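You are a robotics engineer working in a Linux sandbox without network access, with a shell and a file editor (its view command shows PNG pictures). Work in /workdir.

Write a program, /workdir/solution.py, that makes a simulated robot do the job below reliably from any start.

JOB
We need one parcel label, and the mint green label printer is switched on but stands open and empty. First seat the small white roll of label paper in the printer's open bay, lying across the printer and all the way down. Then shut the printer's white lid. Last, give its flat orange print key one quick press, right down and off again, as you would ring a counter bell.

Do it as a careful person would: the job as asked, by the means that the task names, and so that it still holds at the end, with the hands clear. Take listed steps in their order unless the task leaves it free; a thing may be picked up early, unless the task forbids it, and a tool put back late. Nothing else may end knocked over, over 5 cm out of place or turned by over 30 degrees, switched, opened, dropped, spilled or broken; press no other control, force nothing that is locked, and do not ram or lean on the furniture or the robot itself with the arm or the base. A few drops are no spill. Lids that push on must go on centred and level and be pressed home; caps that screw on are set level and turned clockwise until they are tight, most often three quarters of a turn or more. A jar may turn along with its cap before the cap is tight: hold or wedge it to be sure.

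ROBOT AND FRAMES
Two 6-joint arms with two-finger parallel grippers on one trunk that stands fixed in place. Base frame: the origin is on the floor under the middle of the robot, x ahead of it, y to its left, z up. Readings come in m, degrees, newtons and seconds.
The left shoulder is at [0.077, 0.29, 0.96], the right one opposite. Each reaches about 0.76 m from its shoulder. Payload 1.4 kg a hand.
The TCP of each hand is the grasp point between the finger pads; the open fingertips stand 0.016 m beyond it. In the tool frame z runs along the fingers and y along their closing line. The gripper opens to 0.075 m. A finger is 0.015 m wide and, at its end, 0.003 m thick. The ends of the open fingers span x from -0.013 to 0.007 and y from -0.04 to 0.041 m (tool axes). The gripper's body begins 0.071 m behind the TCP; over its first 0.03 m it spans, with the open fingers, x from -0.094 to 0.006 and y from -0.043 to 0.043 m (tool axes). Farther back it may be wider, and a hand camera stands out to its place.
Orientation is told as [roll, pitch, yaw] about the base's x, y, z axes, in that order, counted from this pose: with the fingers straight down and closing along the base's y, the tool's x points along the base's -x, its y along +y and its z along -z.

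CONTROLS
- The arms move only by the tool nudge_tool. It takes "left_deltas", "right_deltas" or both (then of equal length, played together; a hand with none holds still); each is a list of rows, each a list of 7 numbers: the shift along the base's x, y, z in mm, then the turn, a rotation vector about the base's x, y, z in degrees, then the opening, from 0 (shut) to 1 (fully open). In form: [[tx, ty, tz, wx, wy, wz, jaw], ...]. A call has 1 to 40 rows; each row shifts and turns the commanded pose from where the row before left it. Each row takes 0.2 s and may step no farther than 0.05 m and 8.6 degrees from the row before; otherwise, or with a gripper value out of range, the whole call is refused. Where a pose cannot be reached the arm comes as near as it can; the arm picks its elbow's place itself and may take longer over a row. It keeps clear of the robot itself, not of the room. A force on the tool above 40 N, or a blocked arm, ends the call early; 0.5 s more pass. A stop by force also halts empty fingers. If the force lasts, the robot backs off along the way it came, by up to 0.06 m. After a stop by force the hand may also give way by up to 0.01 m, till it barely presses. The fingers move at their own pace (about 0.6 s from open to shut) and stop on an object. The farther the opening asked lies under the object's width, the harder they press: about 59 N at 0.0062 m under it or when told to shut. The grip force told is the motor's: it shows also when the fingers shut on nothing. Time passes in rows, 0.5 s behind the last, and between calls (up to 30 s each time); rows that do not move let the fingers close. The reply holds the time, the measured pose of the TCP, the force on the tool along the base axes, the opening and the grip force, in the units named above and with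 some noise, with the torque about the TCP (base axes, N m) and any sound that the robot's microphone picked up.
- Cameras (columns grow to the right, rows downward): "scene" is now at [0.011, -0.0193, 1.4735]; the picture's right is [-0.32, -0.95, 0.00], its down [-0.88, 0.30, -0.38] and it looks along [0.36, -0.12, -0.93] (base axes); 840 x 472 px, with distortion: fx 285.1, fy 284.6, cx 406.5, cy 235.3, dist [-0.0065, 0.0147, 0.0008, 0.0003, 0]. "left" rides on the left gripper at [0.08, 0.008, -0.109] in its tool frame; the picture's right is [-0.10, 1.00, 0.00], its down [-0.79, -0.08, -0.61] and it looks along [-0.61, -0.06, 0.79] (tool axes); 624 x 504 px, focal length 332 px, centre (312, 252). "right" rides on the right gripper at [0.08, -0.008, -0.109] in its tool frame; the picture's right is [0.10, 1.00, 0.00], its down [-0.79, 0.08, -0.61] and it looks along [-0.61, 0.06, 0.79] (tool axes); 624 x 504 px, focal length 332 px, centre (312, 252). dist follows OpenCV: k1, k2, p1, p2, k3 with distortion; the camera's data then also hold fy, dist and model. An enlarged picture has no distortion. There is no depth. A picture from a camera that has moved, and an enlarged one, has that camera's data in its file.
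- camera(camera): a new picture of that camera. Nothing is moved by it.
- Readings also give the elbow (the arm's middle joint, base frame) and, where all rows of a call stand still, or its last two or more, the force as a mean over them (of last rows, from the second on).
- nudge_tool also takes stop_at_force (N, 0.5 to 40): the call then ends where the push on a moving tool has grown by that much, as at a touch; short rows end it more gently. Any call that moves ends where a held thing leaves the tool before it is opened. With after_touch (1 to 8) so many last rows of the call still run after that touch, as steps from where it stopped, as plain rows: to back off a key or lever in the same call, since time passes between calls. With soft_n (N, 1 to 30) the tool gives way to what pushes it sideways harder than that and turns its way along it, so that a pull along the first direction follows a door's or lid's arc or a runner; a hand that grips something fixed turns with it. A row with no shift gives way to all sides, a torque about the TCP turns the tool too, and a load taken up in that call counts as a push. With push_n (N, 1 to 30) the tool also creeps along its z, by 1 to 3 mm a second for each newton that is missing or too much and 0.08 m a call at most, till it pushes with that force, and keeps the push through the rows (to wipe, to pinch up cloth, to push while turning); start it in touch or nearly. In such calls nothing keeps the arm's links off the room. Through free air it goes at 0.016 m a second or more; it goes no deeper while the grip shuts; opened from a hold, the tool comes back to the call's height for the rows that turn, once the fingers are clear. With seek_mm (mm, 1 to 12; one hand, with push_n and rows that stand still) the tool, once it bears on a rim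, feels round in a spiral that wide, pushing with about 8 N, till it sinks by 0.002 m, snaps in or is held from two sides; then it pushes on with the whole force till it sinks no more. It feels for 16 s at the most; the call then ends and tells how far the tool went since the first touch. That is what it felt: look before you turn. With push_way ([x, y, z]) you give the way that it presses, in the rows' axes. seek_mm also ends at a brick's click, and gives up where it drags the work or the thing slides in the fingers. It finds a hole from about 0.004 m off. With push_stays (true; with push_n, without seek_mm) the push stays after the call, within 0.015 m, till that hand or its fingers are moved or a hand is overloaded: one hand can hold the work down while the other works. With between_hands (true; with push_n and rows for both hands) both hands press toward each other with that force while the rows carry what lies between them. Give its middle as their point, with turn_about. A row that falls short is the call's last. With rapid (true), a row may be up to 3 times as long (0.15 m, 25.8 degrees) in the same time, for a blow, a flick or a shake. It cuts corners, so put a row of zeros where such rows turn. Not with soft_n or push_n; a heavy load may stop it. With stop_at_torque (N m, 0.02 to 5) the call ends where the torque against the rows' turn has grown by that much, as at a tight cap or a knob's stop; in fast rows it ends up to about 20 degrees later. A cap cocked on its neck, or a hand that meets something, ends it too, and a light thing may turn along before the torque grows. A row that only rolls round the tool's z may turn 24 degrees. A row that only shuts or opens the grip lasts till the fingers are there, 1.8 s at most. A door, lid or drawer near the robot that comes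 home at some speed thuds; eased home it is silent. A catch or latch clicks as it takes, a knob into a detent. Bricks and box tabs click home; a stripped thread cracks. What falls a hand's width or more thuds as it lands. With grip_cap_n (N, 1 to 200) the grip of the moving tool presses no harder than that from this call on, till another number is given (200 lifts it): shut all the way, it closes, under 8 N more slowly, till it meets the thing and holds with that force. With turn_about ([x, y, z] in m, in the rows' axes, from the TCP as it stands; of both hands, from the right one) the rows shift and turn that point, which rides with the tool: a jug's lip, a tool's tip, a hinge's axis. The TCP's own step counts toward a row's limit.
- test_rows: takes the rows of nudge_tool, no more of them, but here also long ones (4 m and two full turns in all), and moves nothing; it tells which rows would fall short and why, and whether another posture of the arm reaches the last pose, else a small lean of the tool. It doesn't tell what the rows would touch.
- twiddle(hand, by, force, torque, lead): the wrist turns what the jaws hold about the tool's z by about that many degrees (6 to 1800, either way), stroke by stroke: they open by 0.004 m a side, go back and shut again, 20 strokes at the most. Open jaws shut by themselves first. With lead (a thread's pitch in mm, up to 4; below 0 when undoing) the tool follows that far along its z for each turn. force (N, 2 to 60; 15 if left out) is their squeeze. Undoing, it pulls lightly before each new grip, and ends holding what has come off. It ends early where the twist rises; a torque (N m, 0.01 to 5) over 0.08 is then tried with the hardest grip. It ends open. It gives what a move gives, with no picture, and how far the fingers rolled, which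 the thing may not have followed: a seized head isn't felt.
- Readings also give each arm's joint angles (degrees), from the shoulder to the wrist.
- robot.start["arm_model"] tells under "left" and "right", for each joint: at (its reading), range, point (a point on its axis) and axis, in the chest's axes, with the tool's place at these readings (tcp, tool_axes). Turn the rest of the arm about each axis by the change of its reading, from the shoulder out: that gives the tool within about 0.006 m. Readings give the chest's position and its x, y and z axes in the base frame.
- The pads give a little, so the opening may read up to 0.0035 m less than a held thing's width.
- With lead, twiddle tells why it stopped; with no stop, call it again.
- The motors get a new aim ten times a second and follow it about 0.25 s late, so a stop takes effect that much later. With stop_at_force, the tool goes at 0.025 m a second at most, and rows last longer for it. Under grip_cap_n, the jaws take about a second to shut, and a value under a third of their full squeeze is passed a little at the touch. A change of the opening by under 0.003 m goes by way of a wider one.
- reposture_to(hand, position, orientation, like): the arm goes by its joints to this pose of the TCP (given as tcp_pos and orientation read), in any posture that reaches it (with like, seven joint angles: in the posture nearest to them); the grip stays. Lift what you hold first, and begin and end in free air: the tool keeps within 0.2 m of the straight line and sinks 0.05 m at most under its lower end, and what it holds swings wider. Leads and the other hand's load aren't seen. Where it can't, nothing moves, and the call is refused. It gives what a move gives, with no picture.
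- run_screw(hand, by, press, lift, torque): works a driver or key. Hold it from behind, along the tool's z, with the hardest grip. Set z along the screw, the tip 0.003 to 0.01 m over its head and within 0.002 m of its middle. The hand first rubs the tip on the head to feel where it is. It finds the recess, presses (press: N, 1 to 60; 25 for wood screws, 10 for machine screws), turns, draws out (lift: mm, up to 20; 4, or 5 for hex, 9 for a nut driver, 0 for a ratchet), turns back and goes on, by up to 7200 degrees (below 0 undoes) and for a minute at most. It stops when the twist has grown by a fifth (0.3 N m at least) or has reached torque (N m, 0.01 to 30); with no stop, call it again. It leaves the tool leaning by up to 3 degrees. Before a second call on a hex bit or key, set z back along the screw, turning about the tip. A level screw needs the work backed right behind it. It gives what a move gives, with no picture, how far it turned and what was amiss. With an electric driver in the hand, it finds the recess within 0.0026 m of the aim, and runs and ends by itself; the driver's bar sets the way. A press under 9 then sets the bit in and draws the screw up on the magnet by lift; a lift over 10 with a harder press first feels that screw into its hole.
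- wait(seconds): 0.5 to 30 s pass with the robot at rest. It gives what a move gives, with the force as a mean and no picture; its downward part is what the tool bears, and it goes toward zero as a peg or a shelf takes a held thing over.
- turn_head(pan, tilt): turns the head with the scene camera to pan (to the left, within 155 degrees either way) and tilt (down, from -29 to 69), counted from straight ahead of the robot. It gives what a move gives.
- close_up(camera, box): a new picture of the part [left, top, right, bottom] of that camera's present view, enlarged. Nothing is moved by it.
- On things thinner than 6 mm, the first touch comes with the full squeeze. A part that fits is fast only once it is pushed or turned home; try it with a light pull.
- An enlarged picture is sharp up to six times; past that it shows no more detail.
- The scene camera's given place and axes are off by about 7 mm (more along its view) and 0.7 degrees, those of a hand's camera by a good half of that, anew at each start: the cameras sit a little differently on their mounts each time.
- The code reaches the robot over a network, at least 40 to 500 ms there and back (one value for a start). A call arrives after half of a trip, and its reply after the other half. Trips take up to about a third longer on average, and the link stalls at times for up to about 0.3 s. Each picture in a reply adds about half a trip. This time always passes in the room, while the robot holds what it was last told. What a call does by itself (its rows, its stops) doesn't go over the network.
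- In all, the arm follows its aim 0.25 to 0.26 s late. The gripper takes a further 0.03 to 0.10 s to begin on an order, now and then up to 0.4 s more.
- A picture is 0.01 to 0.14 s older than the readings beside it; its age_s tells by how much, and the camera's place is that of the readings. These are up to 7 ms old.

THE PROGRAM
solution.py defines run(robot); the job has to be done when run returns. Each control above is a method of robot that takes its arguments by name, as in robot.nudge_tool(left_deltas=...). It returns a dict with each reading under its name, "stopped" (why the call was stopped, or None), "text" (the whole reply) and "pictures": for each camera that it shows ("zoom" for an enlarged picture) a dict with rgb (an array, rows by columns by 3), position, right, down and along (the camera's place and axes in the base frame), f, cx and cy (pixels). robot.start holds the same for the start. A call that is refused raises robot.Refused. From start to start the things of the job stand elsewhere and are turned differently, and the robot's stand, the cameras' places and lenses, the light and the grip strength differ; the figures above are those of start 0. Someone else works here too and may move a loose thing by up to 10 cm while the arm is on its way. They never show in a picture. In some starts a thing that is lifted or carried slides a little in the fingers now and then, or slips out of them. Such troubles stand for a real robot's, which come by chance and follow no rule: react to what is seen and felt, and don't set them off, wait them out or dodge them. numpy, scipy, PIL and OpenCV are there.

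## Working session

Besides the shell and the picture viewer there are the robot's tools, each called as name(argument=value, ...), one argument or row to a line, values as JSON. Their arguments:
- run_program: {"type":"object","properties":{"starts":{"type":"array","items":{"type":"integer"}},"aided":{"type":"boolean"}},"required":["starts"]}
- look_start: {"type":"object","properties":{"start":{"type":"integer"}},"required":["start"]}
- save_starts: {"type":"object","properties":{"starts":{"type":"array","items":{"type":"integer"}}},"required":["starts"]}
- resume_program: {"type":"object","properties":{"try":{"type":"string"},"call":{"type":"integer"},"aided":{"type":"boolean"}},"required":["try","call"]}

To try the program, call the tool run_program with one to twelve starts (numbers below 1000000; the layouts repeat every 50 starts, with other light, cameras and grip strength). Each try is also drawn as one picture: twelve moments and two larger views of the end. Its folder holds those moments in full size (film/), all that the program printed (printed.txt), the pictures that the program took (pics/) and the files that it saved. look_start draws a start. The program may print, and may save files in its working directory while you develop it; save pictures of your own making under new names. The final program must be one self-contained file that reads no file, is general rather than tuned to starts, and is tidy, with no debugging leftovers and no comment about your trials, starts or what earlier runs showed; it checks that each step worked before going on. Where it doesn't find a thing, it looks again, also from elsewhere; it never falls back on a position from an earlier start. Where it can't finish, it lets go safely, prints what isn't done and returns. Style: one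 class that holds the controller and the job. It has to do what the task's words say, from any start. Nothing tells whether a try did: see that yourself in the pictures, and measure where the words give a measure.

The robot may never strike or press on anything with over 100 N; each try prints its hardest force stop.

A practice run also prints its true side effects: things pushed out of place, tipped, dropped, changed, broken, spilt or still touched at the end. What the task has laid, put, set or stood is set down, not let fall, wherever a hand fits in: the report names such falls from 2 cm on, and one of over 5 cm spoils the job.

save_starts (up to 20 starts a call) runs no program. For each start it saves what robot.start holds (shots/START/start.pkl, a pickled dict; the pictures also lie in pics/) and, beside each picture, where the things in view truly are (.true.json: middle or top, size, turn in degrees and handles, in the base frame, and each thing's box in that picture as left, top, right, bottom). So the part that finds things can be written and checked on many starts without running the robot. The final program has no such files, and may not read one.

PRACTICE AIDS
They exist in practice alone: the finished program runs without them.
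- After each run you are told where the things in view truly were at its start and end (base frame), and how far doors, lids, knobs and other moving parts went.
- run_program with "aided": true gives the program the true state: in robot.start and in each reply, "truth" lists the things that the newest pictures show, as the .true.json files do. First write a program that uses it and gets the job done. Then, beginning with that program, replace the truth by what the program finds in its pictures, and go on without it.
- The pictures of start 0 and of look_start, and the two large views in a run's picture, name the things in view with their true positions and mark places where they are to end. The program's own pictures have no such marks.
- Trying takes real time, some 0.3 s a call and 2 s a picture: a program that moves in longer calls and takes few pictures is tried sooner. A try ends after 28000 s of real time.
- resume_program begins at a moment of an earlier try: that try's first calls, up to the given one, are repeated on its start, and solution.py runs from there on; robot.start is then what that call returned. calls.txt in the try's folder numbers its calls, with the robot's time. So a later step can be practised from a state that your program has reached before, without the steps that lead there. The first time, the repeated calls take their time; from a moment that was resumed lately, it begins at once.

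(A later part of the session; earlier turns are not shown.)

```bash
cd /workdir && sed -n 1,520p solution.py
```

```text
"""Load a label roll into a label printer, shut its lid and tap its print key.

Lengths are in metres (shape tables in millimetres) and angles in degrees. A pose is a 4 x 4 matrix.
The printer's frame lies on the desk under the middle of the bay, x toward the output tray, z up.
The roll's frame lies in its middle, x along its axis.
"""
from collections import Counter, namedtuple

import cv2
import numpy as np
from scipy.spatial.transform import Rotation

MM = 0.001
X, Y, Z = np.eye(3)
DOWN = np.diag([-1.0, 1.0, -1.0])  # the tool's axes with the fingers straight down


# ---------------------------------------------------------------- geometry

def turn(axis, degrees):
    vectors = np.multiply.outer(degrees, axis)
    return Rotation.from_rotvec(vectors.reshape(-1, 3), degrees=True).as_matrix().reshape(vectors.shape + (3,))


def turn_vector(rotation):
    return Rotation.from_matrix(rotation).as_rotvec(degrees=True)


def pose(position=(0, 0, 0), rotation=np.eye(3)):
    position, rotation = np.asarray(position, float), np.asarray(rotation, float)
    result = np.zeros(np.broadcast_shapes(position.shape[:-1], rotation.shape[:-2]) + (4, 4))
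    result[..., :3, :3], result[..., :3, 3], result[..., 3, 3] = rotation, position, 1
    return result


def inverse(frame):
    return np.linalg.inv(frame)


def carry(frame, points):
    """Points given in a frame, as seen from outside it."""
    return points @ np.swapaxes(frame[..., :3, :3], -1, -2) + frame[..., None, :3, 3]


def shifted(frame, shift):
    return pose(frame[..., :3, 3] + shift, frame[..., :3, :3])


def unit(vectors):
    return vectors / (np.linalg.norm(vectors, axis=-1, keepdims=True) + 1e-12)


def heading(frame):
    return np.degrees(np.arctan2(frame[1, 0], frame[0, 0]))


def gap(a, b):
    """Distance and angle between two poses."""
    return np.linalg.norm(a[:3, 3] - b[:3, 3]), np.linalg.norm(turn_vector(a[:3, :3] @ b[:3, :3].T))


def combinations(*choices):
    return [axis.ravel() for axis in np.meshgrid(*choices, indexing="ij")]


def between(a, b, step=0.03, degrees=7.0):
    """Poses on the straight way from a to b, b included."""
    distance, angle = gap(a, b)
    count = int(np.ceil(max(distance / step, angle / degrees, 1e-6)))
    share = np.arange(1, count + 1) / count
    spin = turn_vector(b[:3, :3] @ a[:3, :3].T)
    return pose(a[:3, 3] + np.outer(share, b[:3, 3] - a[:3, 3]), turn(spin, share) @ a[:3, :3])


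# ---------------------------------------------------------------- shapes

WOOD, MINT, WHITE = (125, 85, 55), (180, 210, 190), (225, 220, 212)
ORANGE, GREY, BLACK = (235, 140, 110), (85, 85, 90), (35, 35, 35)

DESK_HEIGHT = 0.75
ROLL_RADIUS, ROLL_HALF_LENGTH, CORE_RADIUS = 0.016, 0.026, 0.0059
HINGE = np.array([-44, 0, 54]) * MM
LID_OPEN = 105.0

# Boxes as x from, x to, y from, y to, z from, z to, edge radius, colour.
BODY_BOXES = [
    (-43, 107, -50, 50, 1.5, 12, 2, MINT),  # base
    (37, 107, -50, 50, 12, 58, 3, MINT),  # print head
    (-43, 37, 45, 50, 12, 48, 1, MINT),  # walls of the bay
    (-43, 37, -50, -45, 12, 48, 1, MINT),
    (-43, -39, -45, 45, 12, 48, 1, MINT),
    (-28, 28, 29, 33, 12, 36, 1, WHITE),  # guides for the roll's ends
    (-28, 28, -33, -29, 12, 36, 1, WHITE),
    (12, 16, -29, 29, 12, 15, 0.5, WHITE),  # rails on the bay's floor
    (-16, -12, -29, 29, 12, 15, 0.5, WHITE),
    (66, 88, 17, 39, 60, 66.5, 2, ORANGE),  # print key
    (56, 68, -18, -6, 58, 68, 2, GREY),  # power switch
    (107, 157, -36, 36, 1.5, 5, 0.5, WHITE),  # output tray
    (156, 160, -36, 36, 1.5, 8.5, 1, WHITE),
]
LID_BOXES = [(1.5, 80.5, -50, 50, -5, 0, 1.5, WHITE), (73, 78.5, -15, 15, 0, 16, 1.5, WHITE)]  # plate and tab

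# A finger in the tool's frame, y counted from its pad: its outline as the hand's camera sees it,
# and its cross sections as z, x from, x to, thickness.
FINGER_OUTLINE = np.array([
    (-43.8, 1.4, -30), (-34.9, 0.8, -20), (-17.5, -0.3, 0), (-10.4, -0.3, 8), (-4.8, 0, 16), (4.2, 0, 16),
    (7.3, 1.5, 16), (7.9, 4, 0), (7.2, 6.2, -10), (8.4, 8.6, -20), (8.4, 17.1, -40)]) * MM
FINGER_SECTIONS = np.array([
    (-71, -90, 8, 27), (-60, -82, 8, 26), (-40, -52, 8, 17),
    (-20, -35, 8, 8.6), (0, -17.5, 8, 4), (16, -4.5, 7, 2.5)]) * MM
FINGERTIP = np.array([1.5, 0, 16]) * MM
HAND_CAMERA = np.array([80, 0, -109]) * MM
FULL_OPENING = 0.075

Boxes = namedtuple("Boxes", "frames halves radii colours")


def lid_frame(angle):
    return pose(HINGE, turn(-Y, angle))


def printer_boxes(lid_angle, backing=0.0):
    """The printer with its lid at this angle (None: no lid), the lid made thicker at its back by backing."""
    rows = [(pose(), box) for box in BODY_BOXES]
    if lid_angle is not None:
        rows += [(lid_frame(lid_angle), box[:5] + (box[5] + backing / MM,) + box[6:]) for box in LID_BOXES]
    spans = np.array([box[:6] for _, box in rows], float).reshape(-1, 3, 2) * MM
    frames = np.array([frame for frame, _ in rows]) @ pose(spans.mean(2))
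    return Boxes(frames, np.diff(spans)[..., 0] / 2, np.array([box[6] for _, box in rows]) * MM,
                 np.array([box[7] for _, box in rows], float))


def cast(boxes, eye, rays):
    """For each ray: the distance to the first box that it meets (or inf), that box and the face's normal."""
    axes = boxes.frames[:, :3, :3]
    start = np.einsum("bi,bij->bj", eye - boxes.frames[:, :3, 3], axes)
    way = rays @ axes + 1e-12
    middle, spread = -start[:, None] / way, boxes.halves[:, None] / np.abs(way)
    enter, leave = middle - spread, (middle + spread).min(2)
    reach = enter.max(2)
    reach[(reach > leave) | (reach < 0)] = np.inf
    box, ray = reach.argmin(0), np.arange(len(rays))
    face = enter[box, ray].argmax(1)
    return reach[box, ray], box, -np.sign(way[box, ray, face])[:, None] * axes[box, :, face]


def distance_to(boxes, points):
    """Signed distance of each point from the nearest box."""
    axes = boxes.frames[:, :3, :3].astype(np.float32)
    local = (points - boxes.frames[:, None, :3, 3]).astype(np.float32) @ axes
    beyond = np.abs(local) - (boxes.halves - boxes.radii[:, None])[:, None].astype(np.float32)
    outside = np.sqrt((np.maximum(beyond, 0) ** 2).sum(2))
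    return (outside + np.minimum(beyond.max(2), 0) - boxes.radii[:, None]).min(0)


def solids(boxes, frame):
    """The corners of each box, for a printer at this pose."""
    signs = np.column_stack(combinations(*[(-1, 1)] * 3))
    return carry(frame @ boxes.frames, signs * boxes.halves[:, None])


def shell(low, high, spacing):
    """Points on the faces of a box given in millimetres."""
    ticks = [np.linspace(a, b, int(np.ceil((b - a) / spacing)) + 1) for a, b in zip(low, high)]
    grid = np.stack(np.meshgrid(*ticks), -1).reshape(-1, 3)
    return grid[((grid == low) | (grid == high)).any(1)] * MM


def tube(centre, axis, radius, half_length, rings):
    """Points on a cylinder's mantle."""
    ring = turn(axis, np.arange(0, 360, 22.5)) @ (radius * Y)
    return (centre + ring + np.linspace(-half_length, half_length, rings)[:, None, None] * axis).reshape(-1, 3)


ROLL_POINTS = tube(np.zeros(3), X, ROLL_RADIUS, ROLL_HALF_LENGTH, 5)


def finger_slices(opening, side):
    """A finger as cross sections of points, from its root to its end."""
    slices = []
    for z in np.r_[-71:-20:8.5, -20:17:4.5] * MM:
        low, high, thickness = (np.interp(z, FINGER_SECTIONS[:, 0], column) for column in FINGER_SECTIONS.T[1:])
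        back = [(x, opening / 2 + thickness, z) for x in np.linspace(low, high, int((high - low) / 0.01) + 2)]
        slices.append(np.array(back + [(x, opening / 2, z) for x in (low, high)]) * (1, side, 1))
    return slices


def hand_points(opening):
    """Points on the fingers, the gripper's body, the wrist and the hand's camera, in the tool's frame."""
    fingers = finger_slices(opening, 1) + finger_slices(opening, -1)
    return np.vstack(fingers + [
        shell((-94, -43, -95), (6, 43, -71), 15), shell((62, -26, -140), (108, 26, -92), 25),
        shell((-10, -8, -130), (62, 8, -115), 18), tube(np.array([-44, 0, -130]) * MM, Z, 0.031, 0.025, 3),
        tube(np.array([-44, 0, -220]) * MM, Z, 0.055, 0.05, 4)])


def hand_solids(opening):
    """Convex pieces of the gripper that its own camera sees."""
    solids = [shell((-94, -50, -90), (4, 50, -68), 200)]
    for side in (1, -1):
        slices = finger_slices(opening, side)
        solids += [np.vstack(pair) for pair in zip(slices, slices[1:])]
    return solids


# ---------------------------------------------------------------- vision

View = namedtuple("View", "camera focal centre rgb features clear")
Edges = namedtuple("Edges", "points across contrast")  # places, directions across, colour steps that way (or zeros)
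Fit = namedtuple("Fit", "pose match count")  # match: the share of the expected edges that is really there
WORK_AREA = np.array([(0.15, -0.55, DESK_HEIGHT), (0.82, 0.55, DESK_HEIGHT)])  # as far as the arms reach


def features(rgb):
    """Brightness and two hue channels, whose steps depend little on exposure and colour cast."""
    red, green, blue = np.moveaxis(np.log(np.asarray(rgb, np.float32) + 12), -1, 0)
    return np.stack([(red + green + blue) / 5, 2 * (green - red), 1.2 * (blue - green)], -1)


def lit(colour, upness):
    return features(np.asarray(colour) * (0.62 + 0.38 * np.clip(upness, 0, 1))[..., None])


def make_view(picture):
    rgb, focal, centre = picture["rgb"], picture["f"], np.array([picture["cx"], picture["cy"]]) - 0.5
    if "dist" in picture:
        lens = np.array([[focal, 0, centre[0]], [0, picture["fy"], centre[1]], [0, 0, 1]])
        plain = np.array([[focal, 0, centre[0]], [0, focal, centre[1]], [0, 0, 1]])
        rgb = cv2.undistort(rgb, lens, np.asarray(picture["dist"], float), None, plain)
    axes = Rotation.from_matrix(np.column_stack([picture["right"], picture["down"], picture["along"]]))
    rgb = cv2.GaussianBlur(rgb.astype(np.float32), (0, 0), 0.7)
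    return View(pose(picture["position"], axes.as_matrix()), focal, centre, rgb, features(rgb),
                np.ones(rgb.shape[:2], np.uint8))


def project(view, points):
    local = carry(inverse(view.camera), np.atleast_2d(points))
    return view.centre + view.focal * local[..., :2] / np.maximum(local[..., 2:], 0.01)


def on_plane(view, pixels, height):
    """Where the pixels' rays meet the level plane at this height."""
    rays = np.column_stack([(pixels - view.centre) / view.focal, np.ones(len(pixels))]) @ view.camera[:3, :3].T
    eye = view.camera[:3, 3]
    return eye + rays * (height - eye[2]) / np.minimum(rays[:, 2:], -0.05)


def masked(view, solids, margin):
    """The view with the convex hulls of these point sets marked as hidden."""
    hidden = np.zeros_like(view.clear)
    for points in solids:
        outline = np.clip(project(view, points), -5000, 5000).round().astype(np.int32)
        cv2.fillConvexPoly(hidden, cv2.convexHull(outline), 1)
    return view._replace(clear=view.clear & (1 - cv2.dilate(hidden, np.ones((2 * margin + 1,) * 2, np.uint8))))


def sample(image, pixels):
    pixels = pixels.astype(np.float32)
    return cv2.remap(image, pixels[..., 0], pixels[..., 1], cv2.INTER_LINEAR, borderValue=0)


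def box_edges(boxes, eye, spacing=0.003):
    """Points on the edges of the boxes that show from the eye."""
    parts = []
    for index, (frame, half, radius) in enumerate(zip(boxes.frames, boxes.halves, boxes.radii)):
        for k in range(3):
            i, j = (k + 1) % 3, (k + 2) % 3
            run = half[k] - radius - 0.001
            count = int(2 * run / spacing + 0.5)
            if count < 1:
                continue
            places = np.outer((2 * np.arange(count) + 1 - count) / count * run, frame[:3, k]) + frame[:3, 3]
            for a, b in ((1, 1), (1, -1), (-1, 1), (-1, -1)):
                first, second = a * frame[:3, i], b * frame[:3, j]
                parts.append(np.hstack([places + first * half[i] + second * half[j],
                                        np.tile(np.r_[frame[:3, k], first, second, index], (count, 1))]))
    table = np.vstack(parts)
    sight = table[:, :3] - eye
    facing = np.stack([(sight * table[:, 6:9]).sum(1) < 0, (sight * table[:, 9:12]).sum(1) < 0])
    table, crease = table[facing.any(0)], facing.all(0)[facing.any(0)]
    points, outward, owner = table[:, :3], table[:, 6:9] + table[:, 9:12], table[:, 12].astype(int)
    across = unit(np.cross(points - eye, table[:, 3:6]))
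    across *= np.sign((across * outward).sum(1, keepdims=True) + 1e-9)
    distance = np.linalg.norm(points - eye, axis=1)
    beyond_desk = distance * points[:, 2] > 0.3 * (eye[2] - points[:, 2])
    looks, own, hidden, against_room = [], False, False, False
    for side in (1, -1):
        reach, box, normal = cast(boxes, eye, unit(points + side * 0.0007 * across - eye))
        met = np.isfinite(reach)
        looks.append(np.where(met[:, None], lit(boxes.colours[box], normal[:, 2]), features(WOOD)))
        own = own | (met & (box == owner))
        hidden = hidden | ((reach < distance - 0.004) & (box != owner))
        against_room = against_room | (beyond_desk & ~met)
    contrast = looks[0] - looks[1]
    rounded = points + boxes.radii[owner, None] * (np.where(crease[:, None], unit(outward), across) - outward)
    telling = (np.linalg.norm(contrast[:, 1:], axis=1) > 0.15) | (contrast[:, 0] < -0.15) | crease
    keep = own & ~hidden & telling & (np.linalg.norm(contrast, axis=1) > 0.15)
    return Edges(rounded[keep], across[keep], (contrast * ~against_room[:, None])[keep])


def roll_edges(eye, up):
    """Points on the outline, the near rim and the core of the roll on the desk, as they show from the eye."""
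    angles, radius = np.radians(np.arange(0, 360, 9)), ROLL_RADIUS
    ring = np.outer(np.cos(angles), Y) + np.outer(np.sin(angles), Z)
    front = ring @ eye > radius
    outside, mantle = features(WOOD), lit(WHITE, ring @ up)
    parts = []
    for end in (1, -1):
        rim = end * ROLL_HALF_LENGTH * X + radius * ring
        across = unit(np.cross(rim - eye, np.cross(X, ring)))
        if end * eye[0] > ROLL_HALF_LENGTH + 0.1 * np.linalg.norm(eye):
            across *= np.sign((across * ring).sum(1, keepdims=True))
            face = lit(WHITE, end * up[0]) - 0.16 * X
            parts.append((rim, across, np.where(front[:, None], mantle, outside) - face))
            core = rim - (radius - CORE_RADIUS) * ring
            parts.append((core[::3], across[::3], np.tile(0.2 * X, (len(core[::3]), 1))))
        else:
            across *= np.sign(end * across[:, :1])
            parts.append((rim[front], across[front], (outside - mantle)[front]))
    toward = unit(eye * (Y + Z))
    lean = radius / max(np.hypot(eye[1], eye[2]), 1.01 * radius)
    line = np.outer(np.linspace(-0.92, 0.92, 20) * ROLL_HALF_LENGTH, X)
    for side in (1, -1):
        normal = lean * toward + side * np.sqrt(1 - lean ** 2) * np.cross(X, toward)
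        parts.append((line + radius * normal, np.tile(normal, (len(line), 1)),
                      np.tile(outside - lit(WHITE, normal @ up), (len(line), 1))))
    return Edges(*map(np.vstack, zip(*parts)))


def some(edges, keep):
    return Edges(*(column[keep] for column in edges))


def printer_shape(lid_angle):
    """A shape gives the edges of a thing at a pose, as they show from an eye in the thing's frame."""
    boxes = printer_boxes(lid_angle)
    return lambda frame, eye: box_edges(boxes, eye)


def roll_on_desk(frame, eye):
    edges = roll_edges(eye, frame[2, :3])
    return some(edges, np.linalg.norm(edges.contrast, axis=1) > 0.15)


def roll_by_printer(printer, lid_angle, brighter=0.0):
    """The roll as far as the printer does not hide it, by so much brighter than what is behind it (0: not known)."""
    boxes = printer_boxes(lid_angle)

    def shape(frame, eye):
        edges, local = roll_edges(eye, frame[2, :3]), inverse(printer) @ frame
        edges = edges._replace(contrast=brighter * np.sign(edges.contrast) * (np.abs(edges.contrast) > 0.15) * X)
        sight = (edges.points - eye) @ local[:3, :3].T
        reach = cast(boxes, carry(local, eye[None])[0], unit(sight))[0]
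        return some(edges, reach > np.linalg.norm(sight, axis=1) - 0.001)

    return shape


def finger_shape(opening):
    points, ways = [], []
    for side in (1, -1):
        outline = (FINGER_OUTLINE + opening / 2 * Y) * (1, side, 1)
        for a, b in zip(outline, outline[1:]):
            count = max(1, int(np.linalg.norm(b - a) / 0.0015))
            points += [a + (b - a) * (k + 0.5) / count for k in range(count)]
            ways += [side * (b - a)] * count
    points, contrast = np.array(points), np.tile(features(WOOD) - features(BLACK), (len(points), 1))
    return lambda frame, eye: Edges(points, unit(np.cross(ways, points - eye)), contrast)


def shown(view, shape, frame):
    """The shape's edges for a thing at this pose, with their pixels and normals in the picture."""
    edges = shape(frame, (inverse(frame) @ view.camera)[:3, 3])
    pixels = project(view, carry(frame, edges.points))
    return edges, pixels, unit(project(view, carry(frame, edges.points + 1e-4 * edges.across)) - pixels)


def per_step(contrast):
    """Weights of the features, by which a colour step of this contrast comes to one."""
    return contrast / ((contrast ** 2).sum(1, keepdims=True) + 1e-9)


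def find_steps(view, pixels, normals, contrast, span):
    """Along each normal: how far off the expected colour step lies, how strong it is, and whether it can show."""
    offsets = np.arange(-span - 1, span + 2)
    line = pixels[:, None] + offsets[:, None] * normals[:, None]
    steps, clear = np.gradient(sample(view.features, line), axis=1), sample(view.clear, line) > 0
    slope = np.where(contrast.any(1, keepdims=True), np.einsum("nkc,nc->nk", steps, per_step(contrast)),
                     np.linalg.norm(steps, axis=2) / 0.5)
    slope = slope * (clear & np.roll(clear, 1, 1) & np.roll(clear, -1, 1))
    inner = slope[:, 1:-1]
    peaks = np.where((inner >= slope[:, :-2]) & (inner >= slope[:, 2:]), np.minimum(inner, 0.25), 0)
    best = (peaks * np.exp(-0.5 * (offsets[1:-1] / (0.8 * span)) ** 2)).argmax(1)
    # The logarithm pulls a step toward its dark side, so its exact place comes from the plain colours.
    near = offsets[best + 1, None] + np.arange(-3, 4)
    colours = sample(view.rgb, pixels[:, None] + near[..., None] * normals[:, None])
    rise = np.einsum("nkc,nc->nk", colours[:, 2:] - colours[:, :-2], colours[:, 4] - colours[:, 2])
    row, top = np.arange(len(pixels)), rise[:, 1:-1].argmax(1)
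    before, at, after = (rise[row, top + k] for k in range(3))
    shift = np.clip(0.5 * (before - after) / np.minimum(before - 2 * at + after, -1e-6), -0.5, 0.5)
    return near[row, top + 2] + shift, peaks[row, best], clear[:, span - 1:span + 4].all(1)


def refine(view, shape, guess, slack, pivot=None, spans=(10, 6, 4, 3)):
    """Fit a thing's pose to the picture. slack: how far it may shift along and turn about the guess's axes."""
    pivot = guess[:3, 3] if pivot is None else pivot
    slack, axes = np.asarray(slack, float), guess[:3, :3]

    def moved(change):
        spin = turn(axes @ (change * slack)[3:], 1.0)
        return pose(pivot - spin @ pivot + axes @ (change * slack)[:3], spin) @ guess

    change = np.zeros(6)
    for span in spans:
        edges, pixels, normals = shown(view, shape, moved(change))
        if len(pixels) < 12:
            return Fit(guess, 0.0, 0)
        offset, strength, clear = find_steps(view, pixels, normals, edges.contrast, span)
        found = clear & (strength > 0.04)
        size = np.linalg.norm(edges.contrast, axis=1)
        trust = found * np.minimum(strength / 0.15, 1) * np.where(size > 0, np.minimum(size / 0.5, 1), 1)

        def miss(change):
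            return ((project(view, carry(moved(change), edges.points)) - pixels) * normals).sum(1) - offset

        slopes = np.column_stack([(miss(change + 0.01 * step) - miss(change)) * 100 for step in np.eye(6)])
        for scale in (span / 2, span / 3, span / 4, span / 4):
            error = miss(change)
            weight = 0.25 * trust / (1 + (error / scale) ** 2) / max(scale, 1)
            change = change - np.linalg.solve(slopes.T * weight @ slopes + np.eye(6),
                                              slopes.T @ (weight * error) + change)
    agree = found & (np.abs(miss(change)) < 1.5)
    return Fit(moved(change), agree.sum() / max(clear.sum(), 12), int(agree.sum()))


def best_fit(view, shape, guesses, slack, pivot=None):
    fits = (refine(view, shape, guess, slack, pivot) for guess in guesses)
    return max(fits, key=lambda fit: fit.match * fit.count)


def lid_angle(view, printer):
    def score(angle):
        """Each edge that is there counts for the angle, and each that is missing against it."""
        edges, pixels, normals = shown(view, printer_shape(angle), printer)
        offset, strength, clear = find_steps(view, pixels, normals, edges.contrast, 3)
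        return ((strength > 0.04) * np.exp(-0.5 * (offset / 1.2) ** 2) - 0.4)[clear].sum()

    rough = max(np.linspace(0, LID_OPEN, 36), key=score)
    return max(np.clip(rough + np.arange(-2, 3), 0, LID_OPEN), key=score)


def search(view, shape, guess, size, spread, turns, keep=3):
    """The likeliest poses of a thing of this size within spread of the guess, turned on the desk by any of turns."""
    distance = np.linalg.norm(guess[:3, 3] - view.camera[:3, 3])
    blur = max(1.0, 0.018 * size * view.focal / distance)
    smooth = cv2.GaussianBlur(view.features, (0, 0), blur)
    slopes = np.concatenate([np.gradient(smooth, axis=1), np.gradient(smooth, axis=0)], 2) * 2.5 * blur
    slopes = np.pad(slopes * view.clear[..., None], ((1, 1), (1, 1), (0, 0)))
    span = spread * view.focal / distance
    steps = np.arange(-span, span + 1, max(1.5 * blur, span / 16))
    shifts = np.stack(np.meshgrid(steps, steps), -1).reshape(-1, 2)
    ranked = []
    for angle in turns:
        frame = pose(guess[:3, 3], turn(Z, angle) @ guess[:3, :3])
        edges, pixels, normals = shown(view, shape, frame)
        few = slice(None, None, len(pixels) // 200 + 1)
        expected = per_step(edges.contrast)[few]
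        expected = np.hstack([expected * normals[few, :1], expected * normals[few, 1:]]).astype(np.float32)
        at = np.clip(pixels[few] + shifts[:, None] + 1.5, 0, np.array(slopes.shape[1::-1]) - 1).astype(int)
        found = np.clip(np.einsum("snc,nc->sn", slopes[at[..., 1], at[..., 0]], expected), -0.6, 0.6)
        score = found.sum(1) / max(len(expected), 12)
        centre = project(view, frame[:3, 3]) + shifts[score.argmax()]
        ranked.append((score.max(), pose(on_plane(view, centre, frame[2, 3])[0], frame[:3, :3])))
    return [frame for _, frame in sorted(ranked, key=lambda entry: -entry[0])[:keep]]


def fit_roll(view, guess, spread, turns, slack):
    """Fit the roll on the desk near the guess, also a little along its axis, as a shadow may pass for its end."""
    guesses = search(view, roll_on_desk, guess, 0.06, spread, turns)
    return best_fit(view, roll_on_desk, [*guesses, *(guesses[0] @ pose(np.outer((-0.011, 0.011), X)))], slack)


def in_work_area(places):
    return ((places > WORK_AREA[0]) & (places < WORK_AREA[1]))[:, :2].all(1)


def pale_patches(view, height, least, most):
    """Places within reach, nearest first, where something paler than the desk covers least to most square metres."""
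    x, y = combinations(np.arange(0.42, 0.8, 0.01), np.arange(-0.3, 0.3, 0.01))
    pixels = project(view, np.column_stack([x, y, np.full(len(x), DESK_HEIGHT)]))[None]
    looks = sample(view.features, pixels)[sample(view.clear, pixels) > 0]
    if not len(looks):
        return []
    desk = np.median(looks, 0)
    pale = (view.features[..., 1] > desk[1] + 0.35) & (view.features[..., 0] > desk[0] + 0.1)
    _, _, stats, centres = cv2.connectedComponentsWithStats(
        cv2.morphologyEx(pale * view.clear, cv2.MORPH_OPEN, np.ones((2, 2), np.uint8)))
    places = on_plane(view, centres[1:], height)
    depths = (places - view.camera[:3, 3]) @ view.camera[:3, 2]
    areas = stats[1:, cv2.CC_STAT_AREA] * (depths / view.focal) ** 2
    fitting = (areas > least) & (areas < most) & in_work_area(places)
    return sorted(places[fitting], key=lambda place: np.linalg.norm(place - WORK_AREA.mean(0)))


def desk_front(view, height):
    """How far ahead of the robot the desk's front edge runs, as a polynomial in y."""
    x, slant = combinations(np.arange(0.25, 0.55, 0.003), np.arange(-0.15, 0.15, 0.01))
    y = np.linspace(-0.25, 0.25, 60)
    lines = np.stack(np.broadcast_arrays(x[:, None] + np.outer(slant, y), y, height), -1)
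    on_desk, beyond = (sample(view.features, project(view, lines + step * X))[..., 0] for step in (0.004, -0.004))
    best = np.percentile(on_desk - beyond, 30, axis=1).argmax()
    return slant[best], x[best]


def free_spots(view, height):
    """Places on bare desk, well away from its front edge."""
    x, y = combinations(np.arange(0.06, 0.32, 0.03), np.arange(-0.3, 0.28, 0.03))
    x = x + np.polyval(desk_front(view, height), y)
    spots = np.column_stack([x, y, np.full(len(x), height)])
    around = spots[:, None] + np.column_stack(combinations(*[np.linspace(-0.045, 0.045, 13)] * 2, [0]))
```

```bash
cd /workdir && sed -n 520,1020p solution.py
```

```text
    around = spots[:, None] + np.column_stack(combinations(*[np.linspace(-0.045, 0.045, 13)] * 2, [0]))
    looks = sample(cv2.GaussianBlur(view.features, (0, 0), 1), project(view, around))
    odd = np.abs(looks - np.median(looks, (0, 1))).max(1) > (0.4, 0.3, 0.3)
    return spots[~odd.any(1)]


def is_white(view, printer, lid, roll):
    """Whether a roll at this pose in the bay shows as white, where the empty printer would show as mint."""
    boxes, eye = printer_boxes(lid), (inverse(printer) @ view.camera)[:3, 3]

    def hue(points, colour, unhidden, percentile):
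        reach, box, _ = cast(boxes, eye, unit(points - eye))
        pixels = project(view, carry(printer, points))[None]
        chosen = (boxes.colours[box] == colour).all(1) & np.isfinite(reach) & (sample(view.clear, pixels)[0] > 0)
        chosen &= reach > unhidden * np.linalg.norm(points - eye, axis=1)
        return np.percentile(sample(view.features, pixels)[0, chosen, 1], percentile) if chosen.any() else np.nan

    core = carry(inverse(printer) @ roll, tube(np.zeros(3), X, 0.7 * ROLL_RADIUS, 0.8 * ROLL_HALF_LENGTH, 9))
    around = np.column_stack(combinations(np.arange(-60, 160, 3), np.arange(-50, 51, 3), [30])) * MM
    return not hue(core, MINT, True, 75) > hue(around, WHITE, False, 50) + 0.16


def hides_rails(view, printer, lid, roll):
    """Whether the edges on the bay's floor are gone where a roll at this pose would hide them."""
    edges, pixels, normals = shown(view, printer_shape(lid), printer)
    offset, strength, clear = find_steps(view, pixels, normals, edges.contrast, 3)
    covered = sample(masked(view, [carry(roll, 0.87 * ROLL_POINTS)], 0).clear, pixels[None])[0] == 0
    behind = clear & covered & (np.abs(edges.points - (0, 0, 0.01)) < (0.03, 0.03, 0.01)).all(1)
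    return ((strength > 0.04) & (np.abs(offset) < 1.5))[behind].sum() <= max(behind.sum() / 2, 2)


def fit_roll_on_printer(view, printer, lid, guesses, slack, match=0.7, count=32):
    """The pose of the roll that rests in or on the printer about as in one of the guesses, or else None."""
    fit = best_fit(view, roll_by_printer(printer, lid), guesses, slack)
    there = fit.match > match and fit.count > count
    return fit.pose if there and all(test(view, printer, lid, fit.pose) for test in (is_white, hides_rails)) else None


def find_fallen_roll(view, printer, lid):
    """Search the whole bay, the print head's top and the tray for the roll."""
    shape, turns = roll_by_printer(printer, lid, 0.3), np.arange(0, 360, 15)
    perches = [pose(np.array([x, 0, z]) * MM, turn(-Y, tilt)) for x, z, tilt in (
        (-8, 30, 0), (8, 38, 25), (-8, 38, 25), (0, 44, 50), (0, 44, 75), (0, 58, 0), (66, 80, 0), (132, 22, 0))]
    guesses = [guess for perch in perches for guess in search(view, shape, printer @ perch, 0.08, 0.025, turns)]
    return fit_roll_on_printer(view, printer, lid, guesses, (0.005, 0.005, 0.004, 0.01, 10, 8), 0.85, 60)


def shows_label(view, printer):
    """Whether there is print on the output tray; None if too little of the tray shows to tell."""
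    x, y = np.meshgrid(np.arange(122, 146, 0.5), np.arange(-26, 26, 0.5))
    points = np.column_stack([x.ravel(), y.ravel(), np.full(x.size, 5.5)]) * MM
    eye, pixels = (inverse(printer) @ view.camera)[:3, 3], project(view, carry(printer, points)).reshape(*x.shape, 2)
    unhidden = cast(printer_boxes(0), eye, unit(points - eye))[0] > np.linalg.norm(points - eye, axis=1) - 0.002
    showing = cv2.erode(sample(view.clear, pixels) * unhidden.reshape(x.shape), np.ones((9, 9), np.uint8)) > 0
    brightness = sample(view.rgb, pixels).mean(2)
    paper = cv2.morphologyEx(brightness, cv2.MORPH_CLOSE, np.ones((13, 1), np.uint8))
    if (showing & (brightness < 0.88 * paper)).sum() > 40:
        return True
    return False if showing.mean() > 0.7 else None


# ---------------------------------------------------------------- arms

SIDES = {"left": 1, "right": -1}
JOINT_LOW = np.array([-148, -88, 14, -88, 2, -118.0])  # the elbow is straight at 14 degrees
JOINT_HIGH = np.array([173, 118, 175, 88, 178, 118.0])
EASY_ELBOW = 42  # with a straighter elbow the arm sways for a while after each move
SHOULDER_OFFSET, UPPER_ARM, WRIST_LINK = 0.02, 0.264, 0.074
FOREARM, FOREARM_KINK = np.hypot(0.245, 0.06), np.arctan2(0.06, 0.245)
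WRIST_TO_TCP = np.array([0.044, 0, 0.1663])
JOINT_STIFFNESS = np.array([80, 80, 80, 10, 10, 10])  # N m per radian


def arm_base(hand):
    return np.array([0.06, 0.3 * SIDES[hand], 0.96])


def inward(hand, tools):
    """The level direction from the tool toward its arm's base."""
    return unit((arm_base(hand) - tools[..., :3, 3]) * (1, 1, 0))


def joints_for(hand, tools):
    """The six joint angles for poses of the tool; a pose too far away gets a straight elbow."""
    x, z = tools[..., :3, 0], tools[..., :3, 2]
    wrist = tools[..., :3, 3] - tools[..., :3, :3] @ WRIST_TO_TCP - arm_base(hand)
    swing = np.arctan2(wrist[..., 1], wrist[..., 0])
    cos, sin = np.cos(swing), np.sin(swing)
    pitch = np.arctan2(z[..., 0] * cos + z[..., 1] * sin, -z[..., 2])
    out = np.hypot(wrist[..., 0], wrist[..., 1]) - SHOULDER_OFFSET - WRIST_LINK * np.sin(pitch)
    up = wrist[..., 2] + WRIST_LINK * np.cos(pitch)
    bend = np.arccos(np.clip((out ** 2 + up ** 2 - UPPER_ARM ** 2 - FOREARM ** 2) / (2 * UPPER_ARM * FOREARM), -1, 1))
    shoulder = np.arctan2(out, up) - np.arctan2(FOREARM * np.sin(bend), UPPER_ARM + FOREARM * np.cos(bend))
    elbow = bend + FOREARM_KINK
    back = -np.stack([np.cos(pitch) * cos, np.cos(pitch) * sin, np.sin(pitch)], -1)
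    roll = np.arctan2((np.cross(back, x) * z).sum(-1), (back * x).sum(-1))
    sideways = np.arcsin(np.clip(z[..., 1] * cos - z[..., 0] * sin, -1, 1))
    side = SIDES[hand]
    return np.degrees(np.stack([-side * swing, shoulder, elbow, np.pi - pitch - shoulder - elbow,
                                np.pi / 2 + side * sideways, -side * roll], -1))


def tool_at(hand, joints):
    """The tool's poses for rows of joint angles."""
    side = SIDES[hand]
    swing, shoulder, elbow, flex, sideways, roll = np.moveaxis(np.asarray(joints, float), -1, 0)
    chain = pose(arm_base(hand), turn(Z, -side * swing))
    chain = chain @ pose(SHOULDER_OFFSET * X, turn(Y, shoulder)) @ pose(UPPER_ARM * Z, turn(Y, elbow - 90))
    chain = chain @ pose((0.245, 0, 0.06), turn(Y, flex - 90)) @ pose(-WRIST_LINK * Z, turn(X, side * (sideways - 90)))
    return chain @ pose(rotation=turn(Z, side * roll) @ DOWN) @ pose(WRIST_TO_TCP)


def levers(hand, tools):
    """How far the fingertips sink for each radian that a joint turns."""
    nudged = tool_at(hand, joints_for(hand, tools)[..., None, :] + np.vstack([np.zeros(6), 0.1 * np.eye(6)]))
    heights = carry(nudged, FINGERTIP[None])[..., 0, 2]
    return (heights[..., :1] - heights[..., 1:]) / np.radians(0.1)


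def joint_room(hand, tools):
    """How many degrees the nearest joint is from its end; an almost straight elbow counts as near it."""
    joints = joints_for(hand, tools)
    room = np.minimum(joints - JOINT_LOW, JOINT_HIGH - joints)
    room[..., 2] = np.minimum((joints[..., 2] - JOINT_LOW[2] - 8) * 0.35, JOINT_HIGH[2] - joints[..., 2])
    return room.min(-1)


def stretch(joints):
    """By how many degrees the elbow is straighter than is easy."""
    return np.maximum(EASY_ELBOW - joints[..., 2], 0)


def strain(hand, tools):
    """The cost of holding each series of poses (last axis but two): lean and nearness to the joints' ends."""
    room = joint_room(hand, tools).min(-1)
    lean = np.degrees(np.arccos(np.clip(-tools[..., 2, 2], -1, 1))).max(-1)
    return np.where(room < 1, np.inf, (lean / 30) ** 2 + (np.maximum(11 - room, 0) / 4) ** 2)


def clearance(tools, points, printer, boxes):
    """For each pose of the tool: the least distance of its points from the printer, and from the desk."""
    local = carry(inverse(printer) @ tools, points)
    near = (np.abs(local - (0.04, 0, 0)) < (0.16, 0.09, 0.175)).all(-1)
    distance = np.full(near.shape, 0.04)
    if near.any():
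        distance[near] = np.minimum(distance_to(boxes, local[near]), 0.04)
    return distance.min(-1), local[..., 2].min(-1)


def tightness(distance, least, ample):
    """A cost that is zero at an ample distance, 6 at the least distance and infinite below it."""
    return np.where(distance < least, np.inf, 6 * (np.maximum(ample - distance, 0) / (ample - least)) ** 2)


def cheapest(costs, further_costs, limit=np.inf, batch=16, patience=None):
    """Index and size of the least sum of costs and further_costs(indices), which is asked as seldom as can be."""
    order, best = np.argsort(costs)[:patience], (None, limit)
    for first in range(0, len(order), batch):
        chosen = order[first:first + batch]
        chosen = chosen[costs[chosen] < best[1]]
        if not len(chosen):
            break
        totals = costs[chosen] + further_costs(chosen)
        if totals.min() < best[1]:
            best = chosen[totals.argmin()], totals.min()
    return best if best[0] is not None else (None, np.inf)


def joint_way(hand, corners, step=0.04):
    """Poses along straight joint moves through the corners, each within one row of the one before."""
    poses = []
    for a, b in zip(corners, corners[1:]):
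        fine = tool_at(hand, np.linspace(a, b, 9))
        distance, angle = np.max([gap(p, q) for p, q in zip(fine, fine[1:])], 0) * 8
        count = int(np.ceil(max(distance / step, angle / 7.5, 1e-6)))
        poses.append(tool_at(hand, np.linspace(a, b, count + 1)[1:]))
    return np.concatenate(poses)


def eased(way):
    """Rows of joint angles from the first one on, in smaller steps where the elbow is almost straight."""
    pace = np.interp(np.minimum(way[1:, 2], way[:-1, 2]), (30, 50), (0.8, 12))
    counts = np.ceil(np.abs(np.diff(way[:, 2])) / pace + 1e-6).astype(int)
    return np.vstack([np.linspace(a, b, count + 1)[1:] for a, b, count in zip(way, way[1:], counts)])


def route(hand, start, goal, points, printer, boxes):
    """A way through free air: straight in the joints, or over points above the two ends."""
    def raised(tool):
        shifts = [up * Z + back * inward(hand, tool) for up, back in
                  ((0, 0), (0.03, 0), (0.06, 0), (0.1, 0), (0.05, 0.04), (0.1, 0.06), (0.15, 0.05), (0.15, 0.12))]
        joints = joints_for(hand, shifted(tool, np.array(shifts + [-0.05 * tool[:3, 2], -0.1 * tool[:3, 2]])))
        by_shoulder = joints[0] - np.outer((5, 10), np.eye(6)[1])
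        return np.clip(np.vstack([joints, by_shoulder]), JOINT_LOW + 2, JOINT_HIGH - 2)

    def free(tools):
        return np.minimum(*clearance(tools, points, printer, boxes))

    firsts, lasts = raised(start), raised(goal)
    corners = np.array([[firsts[0], a, b, lasts[0]] for a in firsts for b in lasts])
    lengths = np.linalg.norm(np.diff(tool_at(hand, corners)[..., :3, 3], axis=1), axis=2).sum(1)
    at_start, at_goal = free(np.array([start, goal]))

    def crowding(chosen):
        way = joint_way(hand, corners[chosen[0]], 0.015)
        wanted = np.minimum(at_start + 0.3 * np.linalg.norm(way[:, :3, 3] - start[:3, 3], axis=1),
                            at_goal + 0.3 * np.linalg.norm(way[:, :3, 3] - goal[:3, 3], axis=1))
        return np.array([40 * max((np.minimum(wanted - 0.003, 0.035) - free(way)).max(), 0)])

    return corners[cheapest(lengths + (stretch(corners).max(1) / 25) ** 2, crowding, batch=1)[0]]


# ---------------------------------------------------------------- grasps

# A grip is the roll's pose in the tool's frame. A plan without a hand stands for none.
Plan = namedtuple("Plan", "cost hand pose grip", defaults=(np.inf, None, None, None))
SEAT = np.array([0, 0, 0.012 + ROLL_RADIUS])
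GUIDE_TOP = 0.036
ENTRY = 0.017  # how far above its seat the roll is well in between the guides
PICK_PLAY, BAY_PLAY, RELEASE_PLAY = 0.02, 0.011, 0.006  # by how much the fingers open wider than the roll
PICK_LOOKS, SEAT_LOOKS = (0.085, 0.035), (0.062, 0.029)  # how far above its goal the hand stops to look
TAP_LOOKS = (0.04, 0.012)
LIFT = 0.04  # how far the hand rises straight up from its work
PUSH_START = 0.04  # how far above the start of its sweep the hand arrives
KEY, TRAY = np.array([77, 28, 67.4]) * MM, np.array([134, 0, 5]) * MM


def resting_poses():
    """Ways in which the roll may lie in the bay: seated, beside its seat, on one guide, or askew on the rails."""
    rows = [(0, 0, 28, yaw, 0) for yaw in (90, 84, 96)]
    rows += [(x, 0, 30, yaw, 0) for x in (-21, -13, 13, 21) for yaw in (82, 98)]
    rows += [(x, side * y, z, 90, side * tilt) for x in (-20, -10, 0, 10, 20) for side in (1, -1)
             for y, z, tilt in ((3, 39, 29), (10, 42, 36))]
    rows += [(0, y, 30.5, yaw, 0) for y in (-8, 0, 8) for yaw in (-40, -20, 0, 20, 40)]
    table = np.array(rows, float)
    return pose(table[:, :3] * MM, turn(Z, table[:, 3]) @ turn(-Y, table[:, 4]))


RESTING_POSES = resting_poses()


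def is_seated(roll):
    return (np.abs(roll[:3, 3] - SEAT) < (0.007, 0.007, 0.005)).all() and abs(roll[1, 0]) > np.cos(np.radians(12))


def grips_across(slant):
    """Grips on the roll's mantle, the fingers slanted along it; above 0 the camera's side is the lower one."""
    depth = np.array([0.0105, 0.008, 0.006]) - 0.0055 * abs(np.sin(np.radians(slant)))
    along = depth * np.tan(np.radians(22 - slant))
    return pose(FINGERTIP, turn(Y, slant)) @ pose(-np.outer(along, X) - np.outer(depth, Z))


def grips_by_ends():
    return pose(FINGERTIP + 0.002 * X + np.outer((0.002, 0.005, 0.008), Z), turn(Z, 90))


# The styles of holding the roll, the handiest first, each with its grips from the deepest to the shallowest.
GRIPS = {style: grips_by_ends() if style == "ends" else grips_across(style)
         for style in (10, 5, 15, 0, 20, "ends", 25, 30, -10, 35, 40, 45, -20)}


def by_ends(grip):
    return abs(grip[1, 0]) > 0.7


def width(grip):
    return 2 * (ROLL_HALF_LENGTH if by_ends(grip) else ROLL_RADIUS)


def leans(grip, count):
    """A spread of the angles by which the hand may lean round the roll's axis."""
    return np.linspace(-1, 1, count) * (56 if by_ends(grip) else 28)


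def backed(tools, distances):
    """The tool's poses drawn back along the fingers."""
    return tools[..., None, :, :] @ pose(-np.multiply.outer(distances, Z))


def lifted(tools, heights, up=Z):
    return shifted(tools[..., None, :, :], np.multiply.outer(heights, up))


def grasp_frames(roll, up):
    """The roll's frames to grasp it in, z against up: along its axis if that slopes much, and levelled."""
    slope = roll[:3, 0] @ up
    x = unit(roll[:3, 0] - np.outer((0, slope) if abs(slope) > 0.25 else slope, up))
    y = unit(np.cross(x, up))
    return pose(roll[:3, 3], np.stack([x, y, np.cross(x, y)], -1))


def on_printer(roll, printer):
    x, y, _ = (inverse(printer) @ roll)[:3, 3]
    return -0.045 < x < 0.16 and abs(y) < 0.045


def pick_opening(grip, roll, printer):
    return width(grip) + (BAY_PLAY if on_printer(roll, printer) else PICK_PLAY)


def plan_pick(hand, style, roll, printer, lid, like=None, limit=40):
    """The tool's pose for taking the roll in this style from where it lies, turned about like a given pose."""
    deepest, frames = GRIPS[style][0], grasp_frames(roll, printer[:3, 2])
    which, flip, lean, rank = combinations(range(len(frames)), (0, 180), leans(deepest, 15), range(len(GRIPS[style])))
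    grips = GRIPS[style][rank]
    tools = frames[which] @ pose(rotation=turn(Z, flip) @ turn(X, lean)) @ inverse(grips)
    ways = backed(tools, np.r_[0, PICK_LOOKS])
    costs = strain(hand, np.concatenate([ways, lifted(tools, [LIFT])], 1)) + 1.2 * rank + 2 * which
    if like is not None:
        costs += (np.linalg.norm(turn_vector(tools[:, :3, :3] @ like[:3, :3].T), axis=1) / 12) ** 2
    if costs.min() > limit:
        return Plan()
    points, boxes = hand_points(pick_opening(deepest, roll, printer)), printer_boxes(lid)
    over_desk = ROLL_RADIUS + (carry(tools, points) - roll[:3, 3]).dot(printer[:3, 2]).min(-1)
    best, cost = cheapest(costs + tightness(over_desk, -0.002, 0.0045), lambda chosen: tightness(
        clearance(ways[chosen], points, printer, boxes)[0].min(-1), 0.001, 0.02), limit)
    return Plan() if best is None else Plan(cost, hand, tools[best], grips[best])


def plan_laying(hand, grip, spots, taker, style, printer, lid, limit=40):
    """The roll's pose on one of the spots of the desk, where the taker can grasp it in this style."""
    spot, yaw, lean = combinations(range(len(spots)), np.arange(0, 360, 20), 0.8 * leans(grip, 5))
    rolls = pose(spots[spot] + ROLL_RADIUS * Z, turn(Z, yaw) @ DOWN @ turn(X, lean))
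    ways = backed(rolls @ inverse(grip), np.r_[0, PICK_LOOKS])
    flip, lean = combinations((0, 180), 0.6 * leans(GRIPS[style][0], 3))
    takes = rolls[2::5, None] @ pose(rotation=turn(Z, flip) @ turn(X, lean)) @ inverse(GRIPS[style][0])
    farther = shifted(takes, -0.02 * inward(taker, takes))
    costs = strain(hand, ways) + np.repeat(strain(taker, backed(farther, np.r_[0, PICK_LOOKS])).min(1), 5)
    points, boxes = hand_points(width(grip) + PICK_PLAY), printer_boxes(lid)

    def trouble(chosen):
        from_printer, from_desk = clearance(ways[chosen[0]], points, printer, boxes)
        taking = plan_pick(taker, style, rolls[chosen[0]], printer, lid).cost
        laying = tightness(from_printer.min(), 0.015, 0.035) + tightness(from_desk[0], -0.002, 0.0045)
        return np.array([laying + taking / 2])

    best, cost = cheapest(costs, trouble, limit, batch=1, patience=150)
    return Plan() if best is None else Plan(cost, hand, rolls[best], grip)


def plan_seating(hand, grip, printer, limit=40):
    """Where in the printer's frame the roll is let go: on the bay's floor, or as little above it as can be."""
    flip, lean, height = combinations((90, -90), np.arange(-12, 61, 3), np.arange(0, 0.019, 0.002))
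    rolls = pose(SEAT + np.outer(height, Z), turn(Y, lean) @ turn(Z, flip) @ DOWN)
    tools = printer @ rolls @ inverse(grip)
    ways = lifted(tools, np.r_[0, SEAT_LOOKS], printer[:3, 2])
    points, boxes = hand_points(width(grip) + RELEASE_PLAY), printer_boxes(LID_OPEN, backing=0.04)
    ends = points[:, 2] > 0.004
    costs = strain(hand, ways) + height / 0.005 + (height / 0.012) ** 2
    if by_ends(grip):  # the fingers do not fit in between the guides
        costs[carry(rolls @ inverse(grip), points[ends])[..., 2].min(1) < GUIDE_TOP + 0.003] = np.inf
    else:  # a roll that is let go in the air runs off the lower finger
        costs += (height * np.sin(np.radians(lean)) / 0.001) ** 2
    best, cost = cheapest(costs, lambda chosen: 2.5 * tightness(
        np.minimum(*clearance(tools[chosen], points[~ends], printer, boxes)), 0, 0.006), limit)
    return Plan() if best is None else Plan(cost, hand, rolls[best], grip)


def leanings(hand, point):
    """A spread of the tool's orientations for work at this point."""
    out = point - arm_base(hand)
    pitch, sideways, roll = combinations(np.arange(0, 81, 8), (-30, -15, 0, 15, 30), np.arange(-105, 106, 15))
    return turn(Z, np.degrees(np.arctan2(out[1], out[0]))) @ turn(Y, -pitch) @ turn(X, sideways) @ turn(Z, roll) @ DOWN


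def tip_at(points, rotations):
    return pose(points, rotations) @ pose(-FINGERTIP)


def lid_limit(points, margin=0.0):
    """The widest angle of the lid that these points in the printer's frame leave room for."""
    x, y, z = np.moveaxis(points - HINGE, -1, 0)
    reach, angle, limit = np.hypot(x, z), np.degrees(np.arctan2(z, x)), 180.0
    angle = np.where(angle < -90, angle + 360, angle)
    for near, far, _, half_width, _, height in np.array([box[:6] for box in LID_BOXES]) * MM:
        swept = (reach > near - margin) & (reach < far + margin) & (np.abs(y) < half_width + margin)
        lead = np.degrees(np.arcsin(np.minimum((height + margin) / (reach + 1e-9), 1)))
        limit = np.minimum(limit, np.where(swept, angle - lead, 180).min(-1))
    return limit


def plan_push(hand, printer, lid, goal, limit=40):
    """The poses, in the printer's frame, by which the shut fingers sweep the lid from its angle down to the goal."""
    rotations = printer[:3, :3].T @ leanings(hand, carry(printer @ lid_frame(lid), 0.06 * X[None])[0])
    which, across, radius, lead = combinations(
        range(len(rotations)), (-0.04, -0.03, 0.03, 0.04), (0.06, 0.068), (14, 24, 36))
    angles = np.linspace(lid + lead, goal, 7, axis=1)
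    tips = carry(lid_frame(angles), (np.outer(radius, X) + np.outer(across, Y))[:, None, None])[:, :, 0]
    ways = tip_at(tips, rotations[which, None])
    ways = np.concatenate([shifted(ways[:, :1], PUSH_START * Z), ways], 1)
    costs = strain(hand, printer @ ways) + (radius - 0.06) / 0.008 + (np.abs(across) - 0.03) / 0.01 + lead / 40
    points, body = hand_points(0), printer_boxes(None)
    fingers = points[:, 2] > -0.05

    def trouble(index):
        local = carry(ways[index], points)
        pushed = lid_limit(local[1:, fingers]).clip(0, lid)
        jerky = np.diff(pushed) < 2.2 * np.diff(angles[index])
        if jerky.any() or (lid_limit(local[1:, ~fingers], 0.01) < pushed).any():
            return np.inf
        return tightness(np.min(clearance(ways[index, -3:], points[points[:, 2] < 0.01], pose(), body)), 0.003, 0.012)

    def troubles(chosen):
        free = lid_limit(carry(ways[chosen, :2], points[fingers]), 0.006).min(1) > lid
        return np.array([trouble(index) if behind else np.inf for index, behind in zip(chosen, free)])

    best, cost = cheapest(costs, troubles, limit)
    return Plan() if best is None else Plan(cost, hand, ways[best])


def plan_tap(hand, printer, limit=40):
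    """The tool's pose, in the printer's frame, with the ends of the shut fingers on the print key.

    The fingers lean, so that the wrist gives way and cushions the key's stop.
    """
    rotations = printer[:3, :3].T @ leanings(hand, carry(printer, KEY[None])[0])
    points = hand_points(0)
    ends = carry(pose(rotation=rotations), points[points[:, 2] > 0.012])
    weights = np.exp((ends[..., 2:].min(1, keepdims=True) - ends[..., 2:]) / 0.001)
    tools = pose(KEY - (weights * ends).sum(1) / weights.sum(1), rotations)
    cushion = np.linalg.norm(levers(hand, printer @ tools)[:, 3:], axis=1)
    costs = strain(hand, printer @ lifted(tools, np.r_[-0.01, TAP_LOOKS])) + tightness(cushion, 0.07, 0.14)
    best, cost = cheapest(costs, lambda chosen: tightness(np.minimum(
        *clearance(tools[chosen], points[points[:, 2] < 0], pose(), printer_boxes(0))), 0.004, 0.014), limit)
    return Plan() if best is None else Plan(cost, hand, tools[best])


def plan_look(hand, point, printer, lid, limit=40):
    """The tool's pose from which its camera looks steeply down on the point."""
    rotations = leanings(hand, point)
    which, distance = combinations(range(len(rotations)), (0.11, 0.14, 0.17))
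    tools = pose(point, rotations[which]) @ pose(-np.outer(distance, Z))
    sight = unit(point - carry(tools, HAND_CAMERA[None])[:, 0])
    costs = strain(hand, tools[:, None]) + (np.degrees(np.arccos(-sight[:, 2])) / 10) ** 2 + distance / 0.05
    points, boxes = hand_points(FULL_OPENING), printer_boxes(lid)
    best, cost = cheapest(costs, lambda chosen: tightness(
        np.minimum(*clearance(tools[chosen], points, printer, boxes)), 0.028, 0.04), limit)
    return Plan() if best is None else Plan(cost, hand, tools[best])


def standoff(hand, tool, points, printer, lid):
    """A pose near this one from which the hand can look at the printer without coming close to it."""
    back, up, nearer = combinations(np.arange(0, 0.19, 0.03), np.arange(0, 0.13, 0.03), np.arange(0, 0.1, 0.03))
    wished = shifted(backed(tool, back), np.outer(up, Z) + np.outer(nearer, inward(hand, tool)))
    joints = np.clip(joints_for(hand, wished), JOINT_LOW + 3, JOINT_HIGH - 3)
    tools, boxes = tool_at(hand, joints), printer_boxes(lid)
    costs = np.linalg.norm(tools[:, :3, 3] - tool[:3, 3], axis=1) + nearer / 2 + 0.02 * stretch(joints)
    return tools[cheapest(costs, lambda chosen: 6 * np.maximum(
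        0.038 - np.minimum(*clearance(tools[chosen], points, printer, boxes)), 0))[0]]


def best_plan(planner, handicaps, *arguments, limit=40):
    """The cheapest of the plans that the planner makes for the hands. handicaps: what each hand costs on top."""
    best = Plan()
    for hand, handicap in handicaps.items():
        plan = planner(hand, *arguments, limit=min(best.cost - handicap, limit))
        best = min(best, plan._replace(cost=plan.cost + handicap), key=lambda plan: plan.cost)
    return best

# ---------------------------------------------------------------- the job

PARKED = {hand: pose((0.25, 0.44 * side, 1.0), DOWN) for hand, side in SIDES.items()}
HEAD_SLACK = (0.02, 0.02, 0.012, 0.7, 0.7, 5)  # how far a thing may be from where a camera expects it
HAND_SLACK = (0.015, 0.015, 0.012, 4, 4, 5)
STEP_SLACK = (0.003, 0.003, 0.003, 0.4, 0.4, 0.6)  # after a small move of the same hand
LOWEST_SIGHT = 0.075  # a camera below this sees only the printer's side, so the last few centimetres go by the readings
HEAD_TURNS = ((0, 55), (25, 62), (-25, 62))
ROUNDS = 20
GRIP_FORCE = 40
LONGEST_SLIDE = 0.009  # a roll that has slid farther toward the fingertips is grasped anew
RELAY_COST, HALF_SWEEP_COST = 3, 7  # what it costs to lay the roll down on its way, or to shut the lid in two sweeps
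JOINT_LAG = np.array([0.23, 0.7, 0.37, 0.28, 0.34, 0.28])  # how far friction keeps each joint behind its aim
# The rows of the tap, as the aim's height over the key and the newtons by which the soft joints lead beyond it.
TAP_STROKE = [(-0.0005, 0), (-0.002, 1), (-0.0025, 3), (-0.0025, 5.5), (0.008, -3), (0.025, -1)]
TAP_START = 0.0065  # how far over the key it begins


class Setback(Exception):
    """A step has not gone as planned; it may be tried again."""


def shows_roll(fit):
    return fit.match > 0.7 and fit.count > 45


def required(plan, complaint):
    if not plan.hand:
        raise Setback(complaint)
    return plan


class LabelJob:
    def __init__(self, robot):
        self.robot, self.reading = robot, robot.start
        self.aim = {hand: self.tool(hand) for hand in SIDES}
        self.opening = {hand: FULL_OPENING for hand in SIDES}
        self.mount, self.mount_match = {}, {hand: 0.0 for hand in SIDES}  # each hand's camera in the tool's frame
        self.holder, self.grip = None, None  # the hand that holds the roll, and the roll's pose in its frame
        self.printer, self.lid = None, LID_OPEN  # as last seen, by whichever camera
        self.overview, self.last_look = None, pose()  # the head's picture, and the tool's pose at the last look
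        self.tries, self.relays = Counter(), 0  # how often each hand has gone at each work, and the roll was laid down
```

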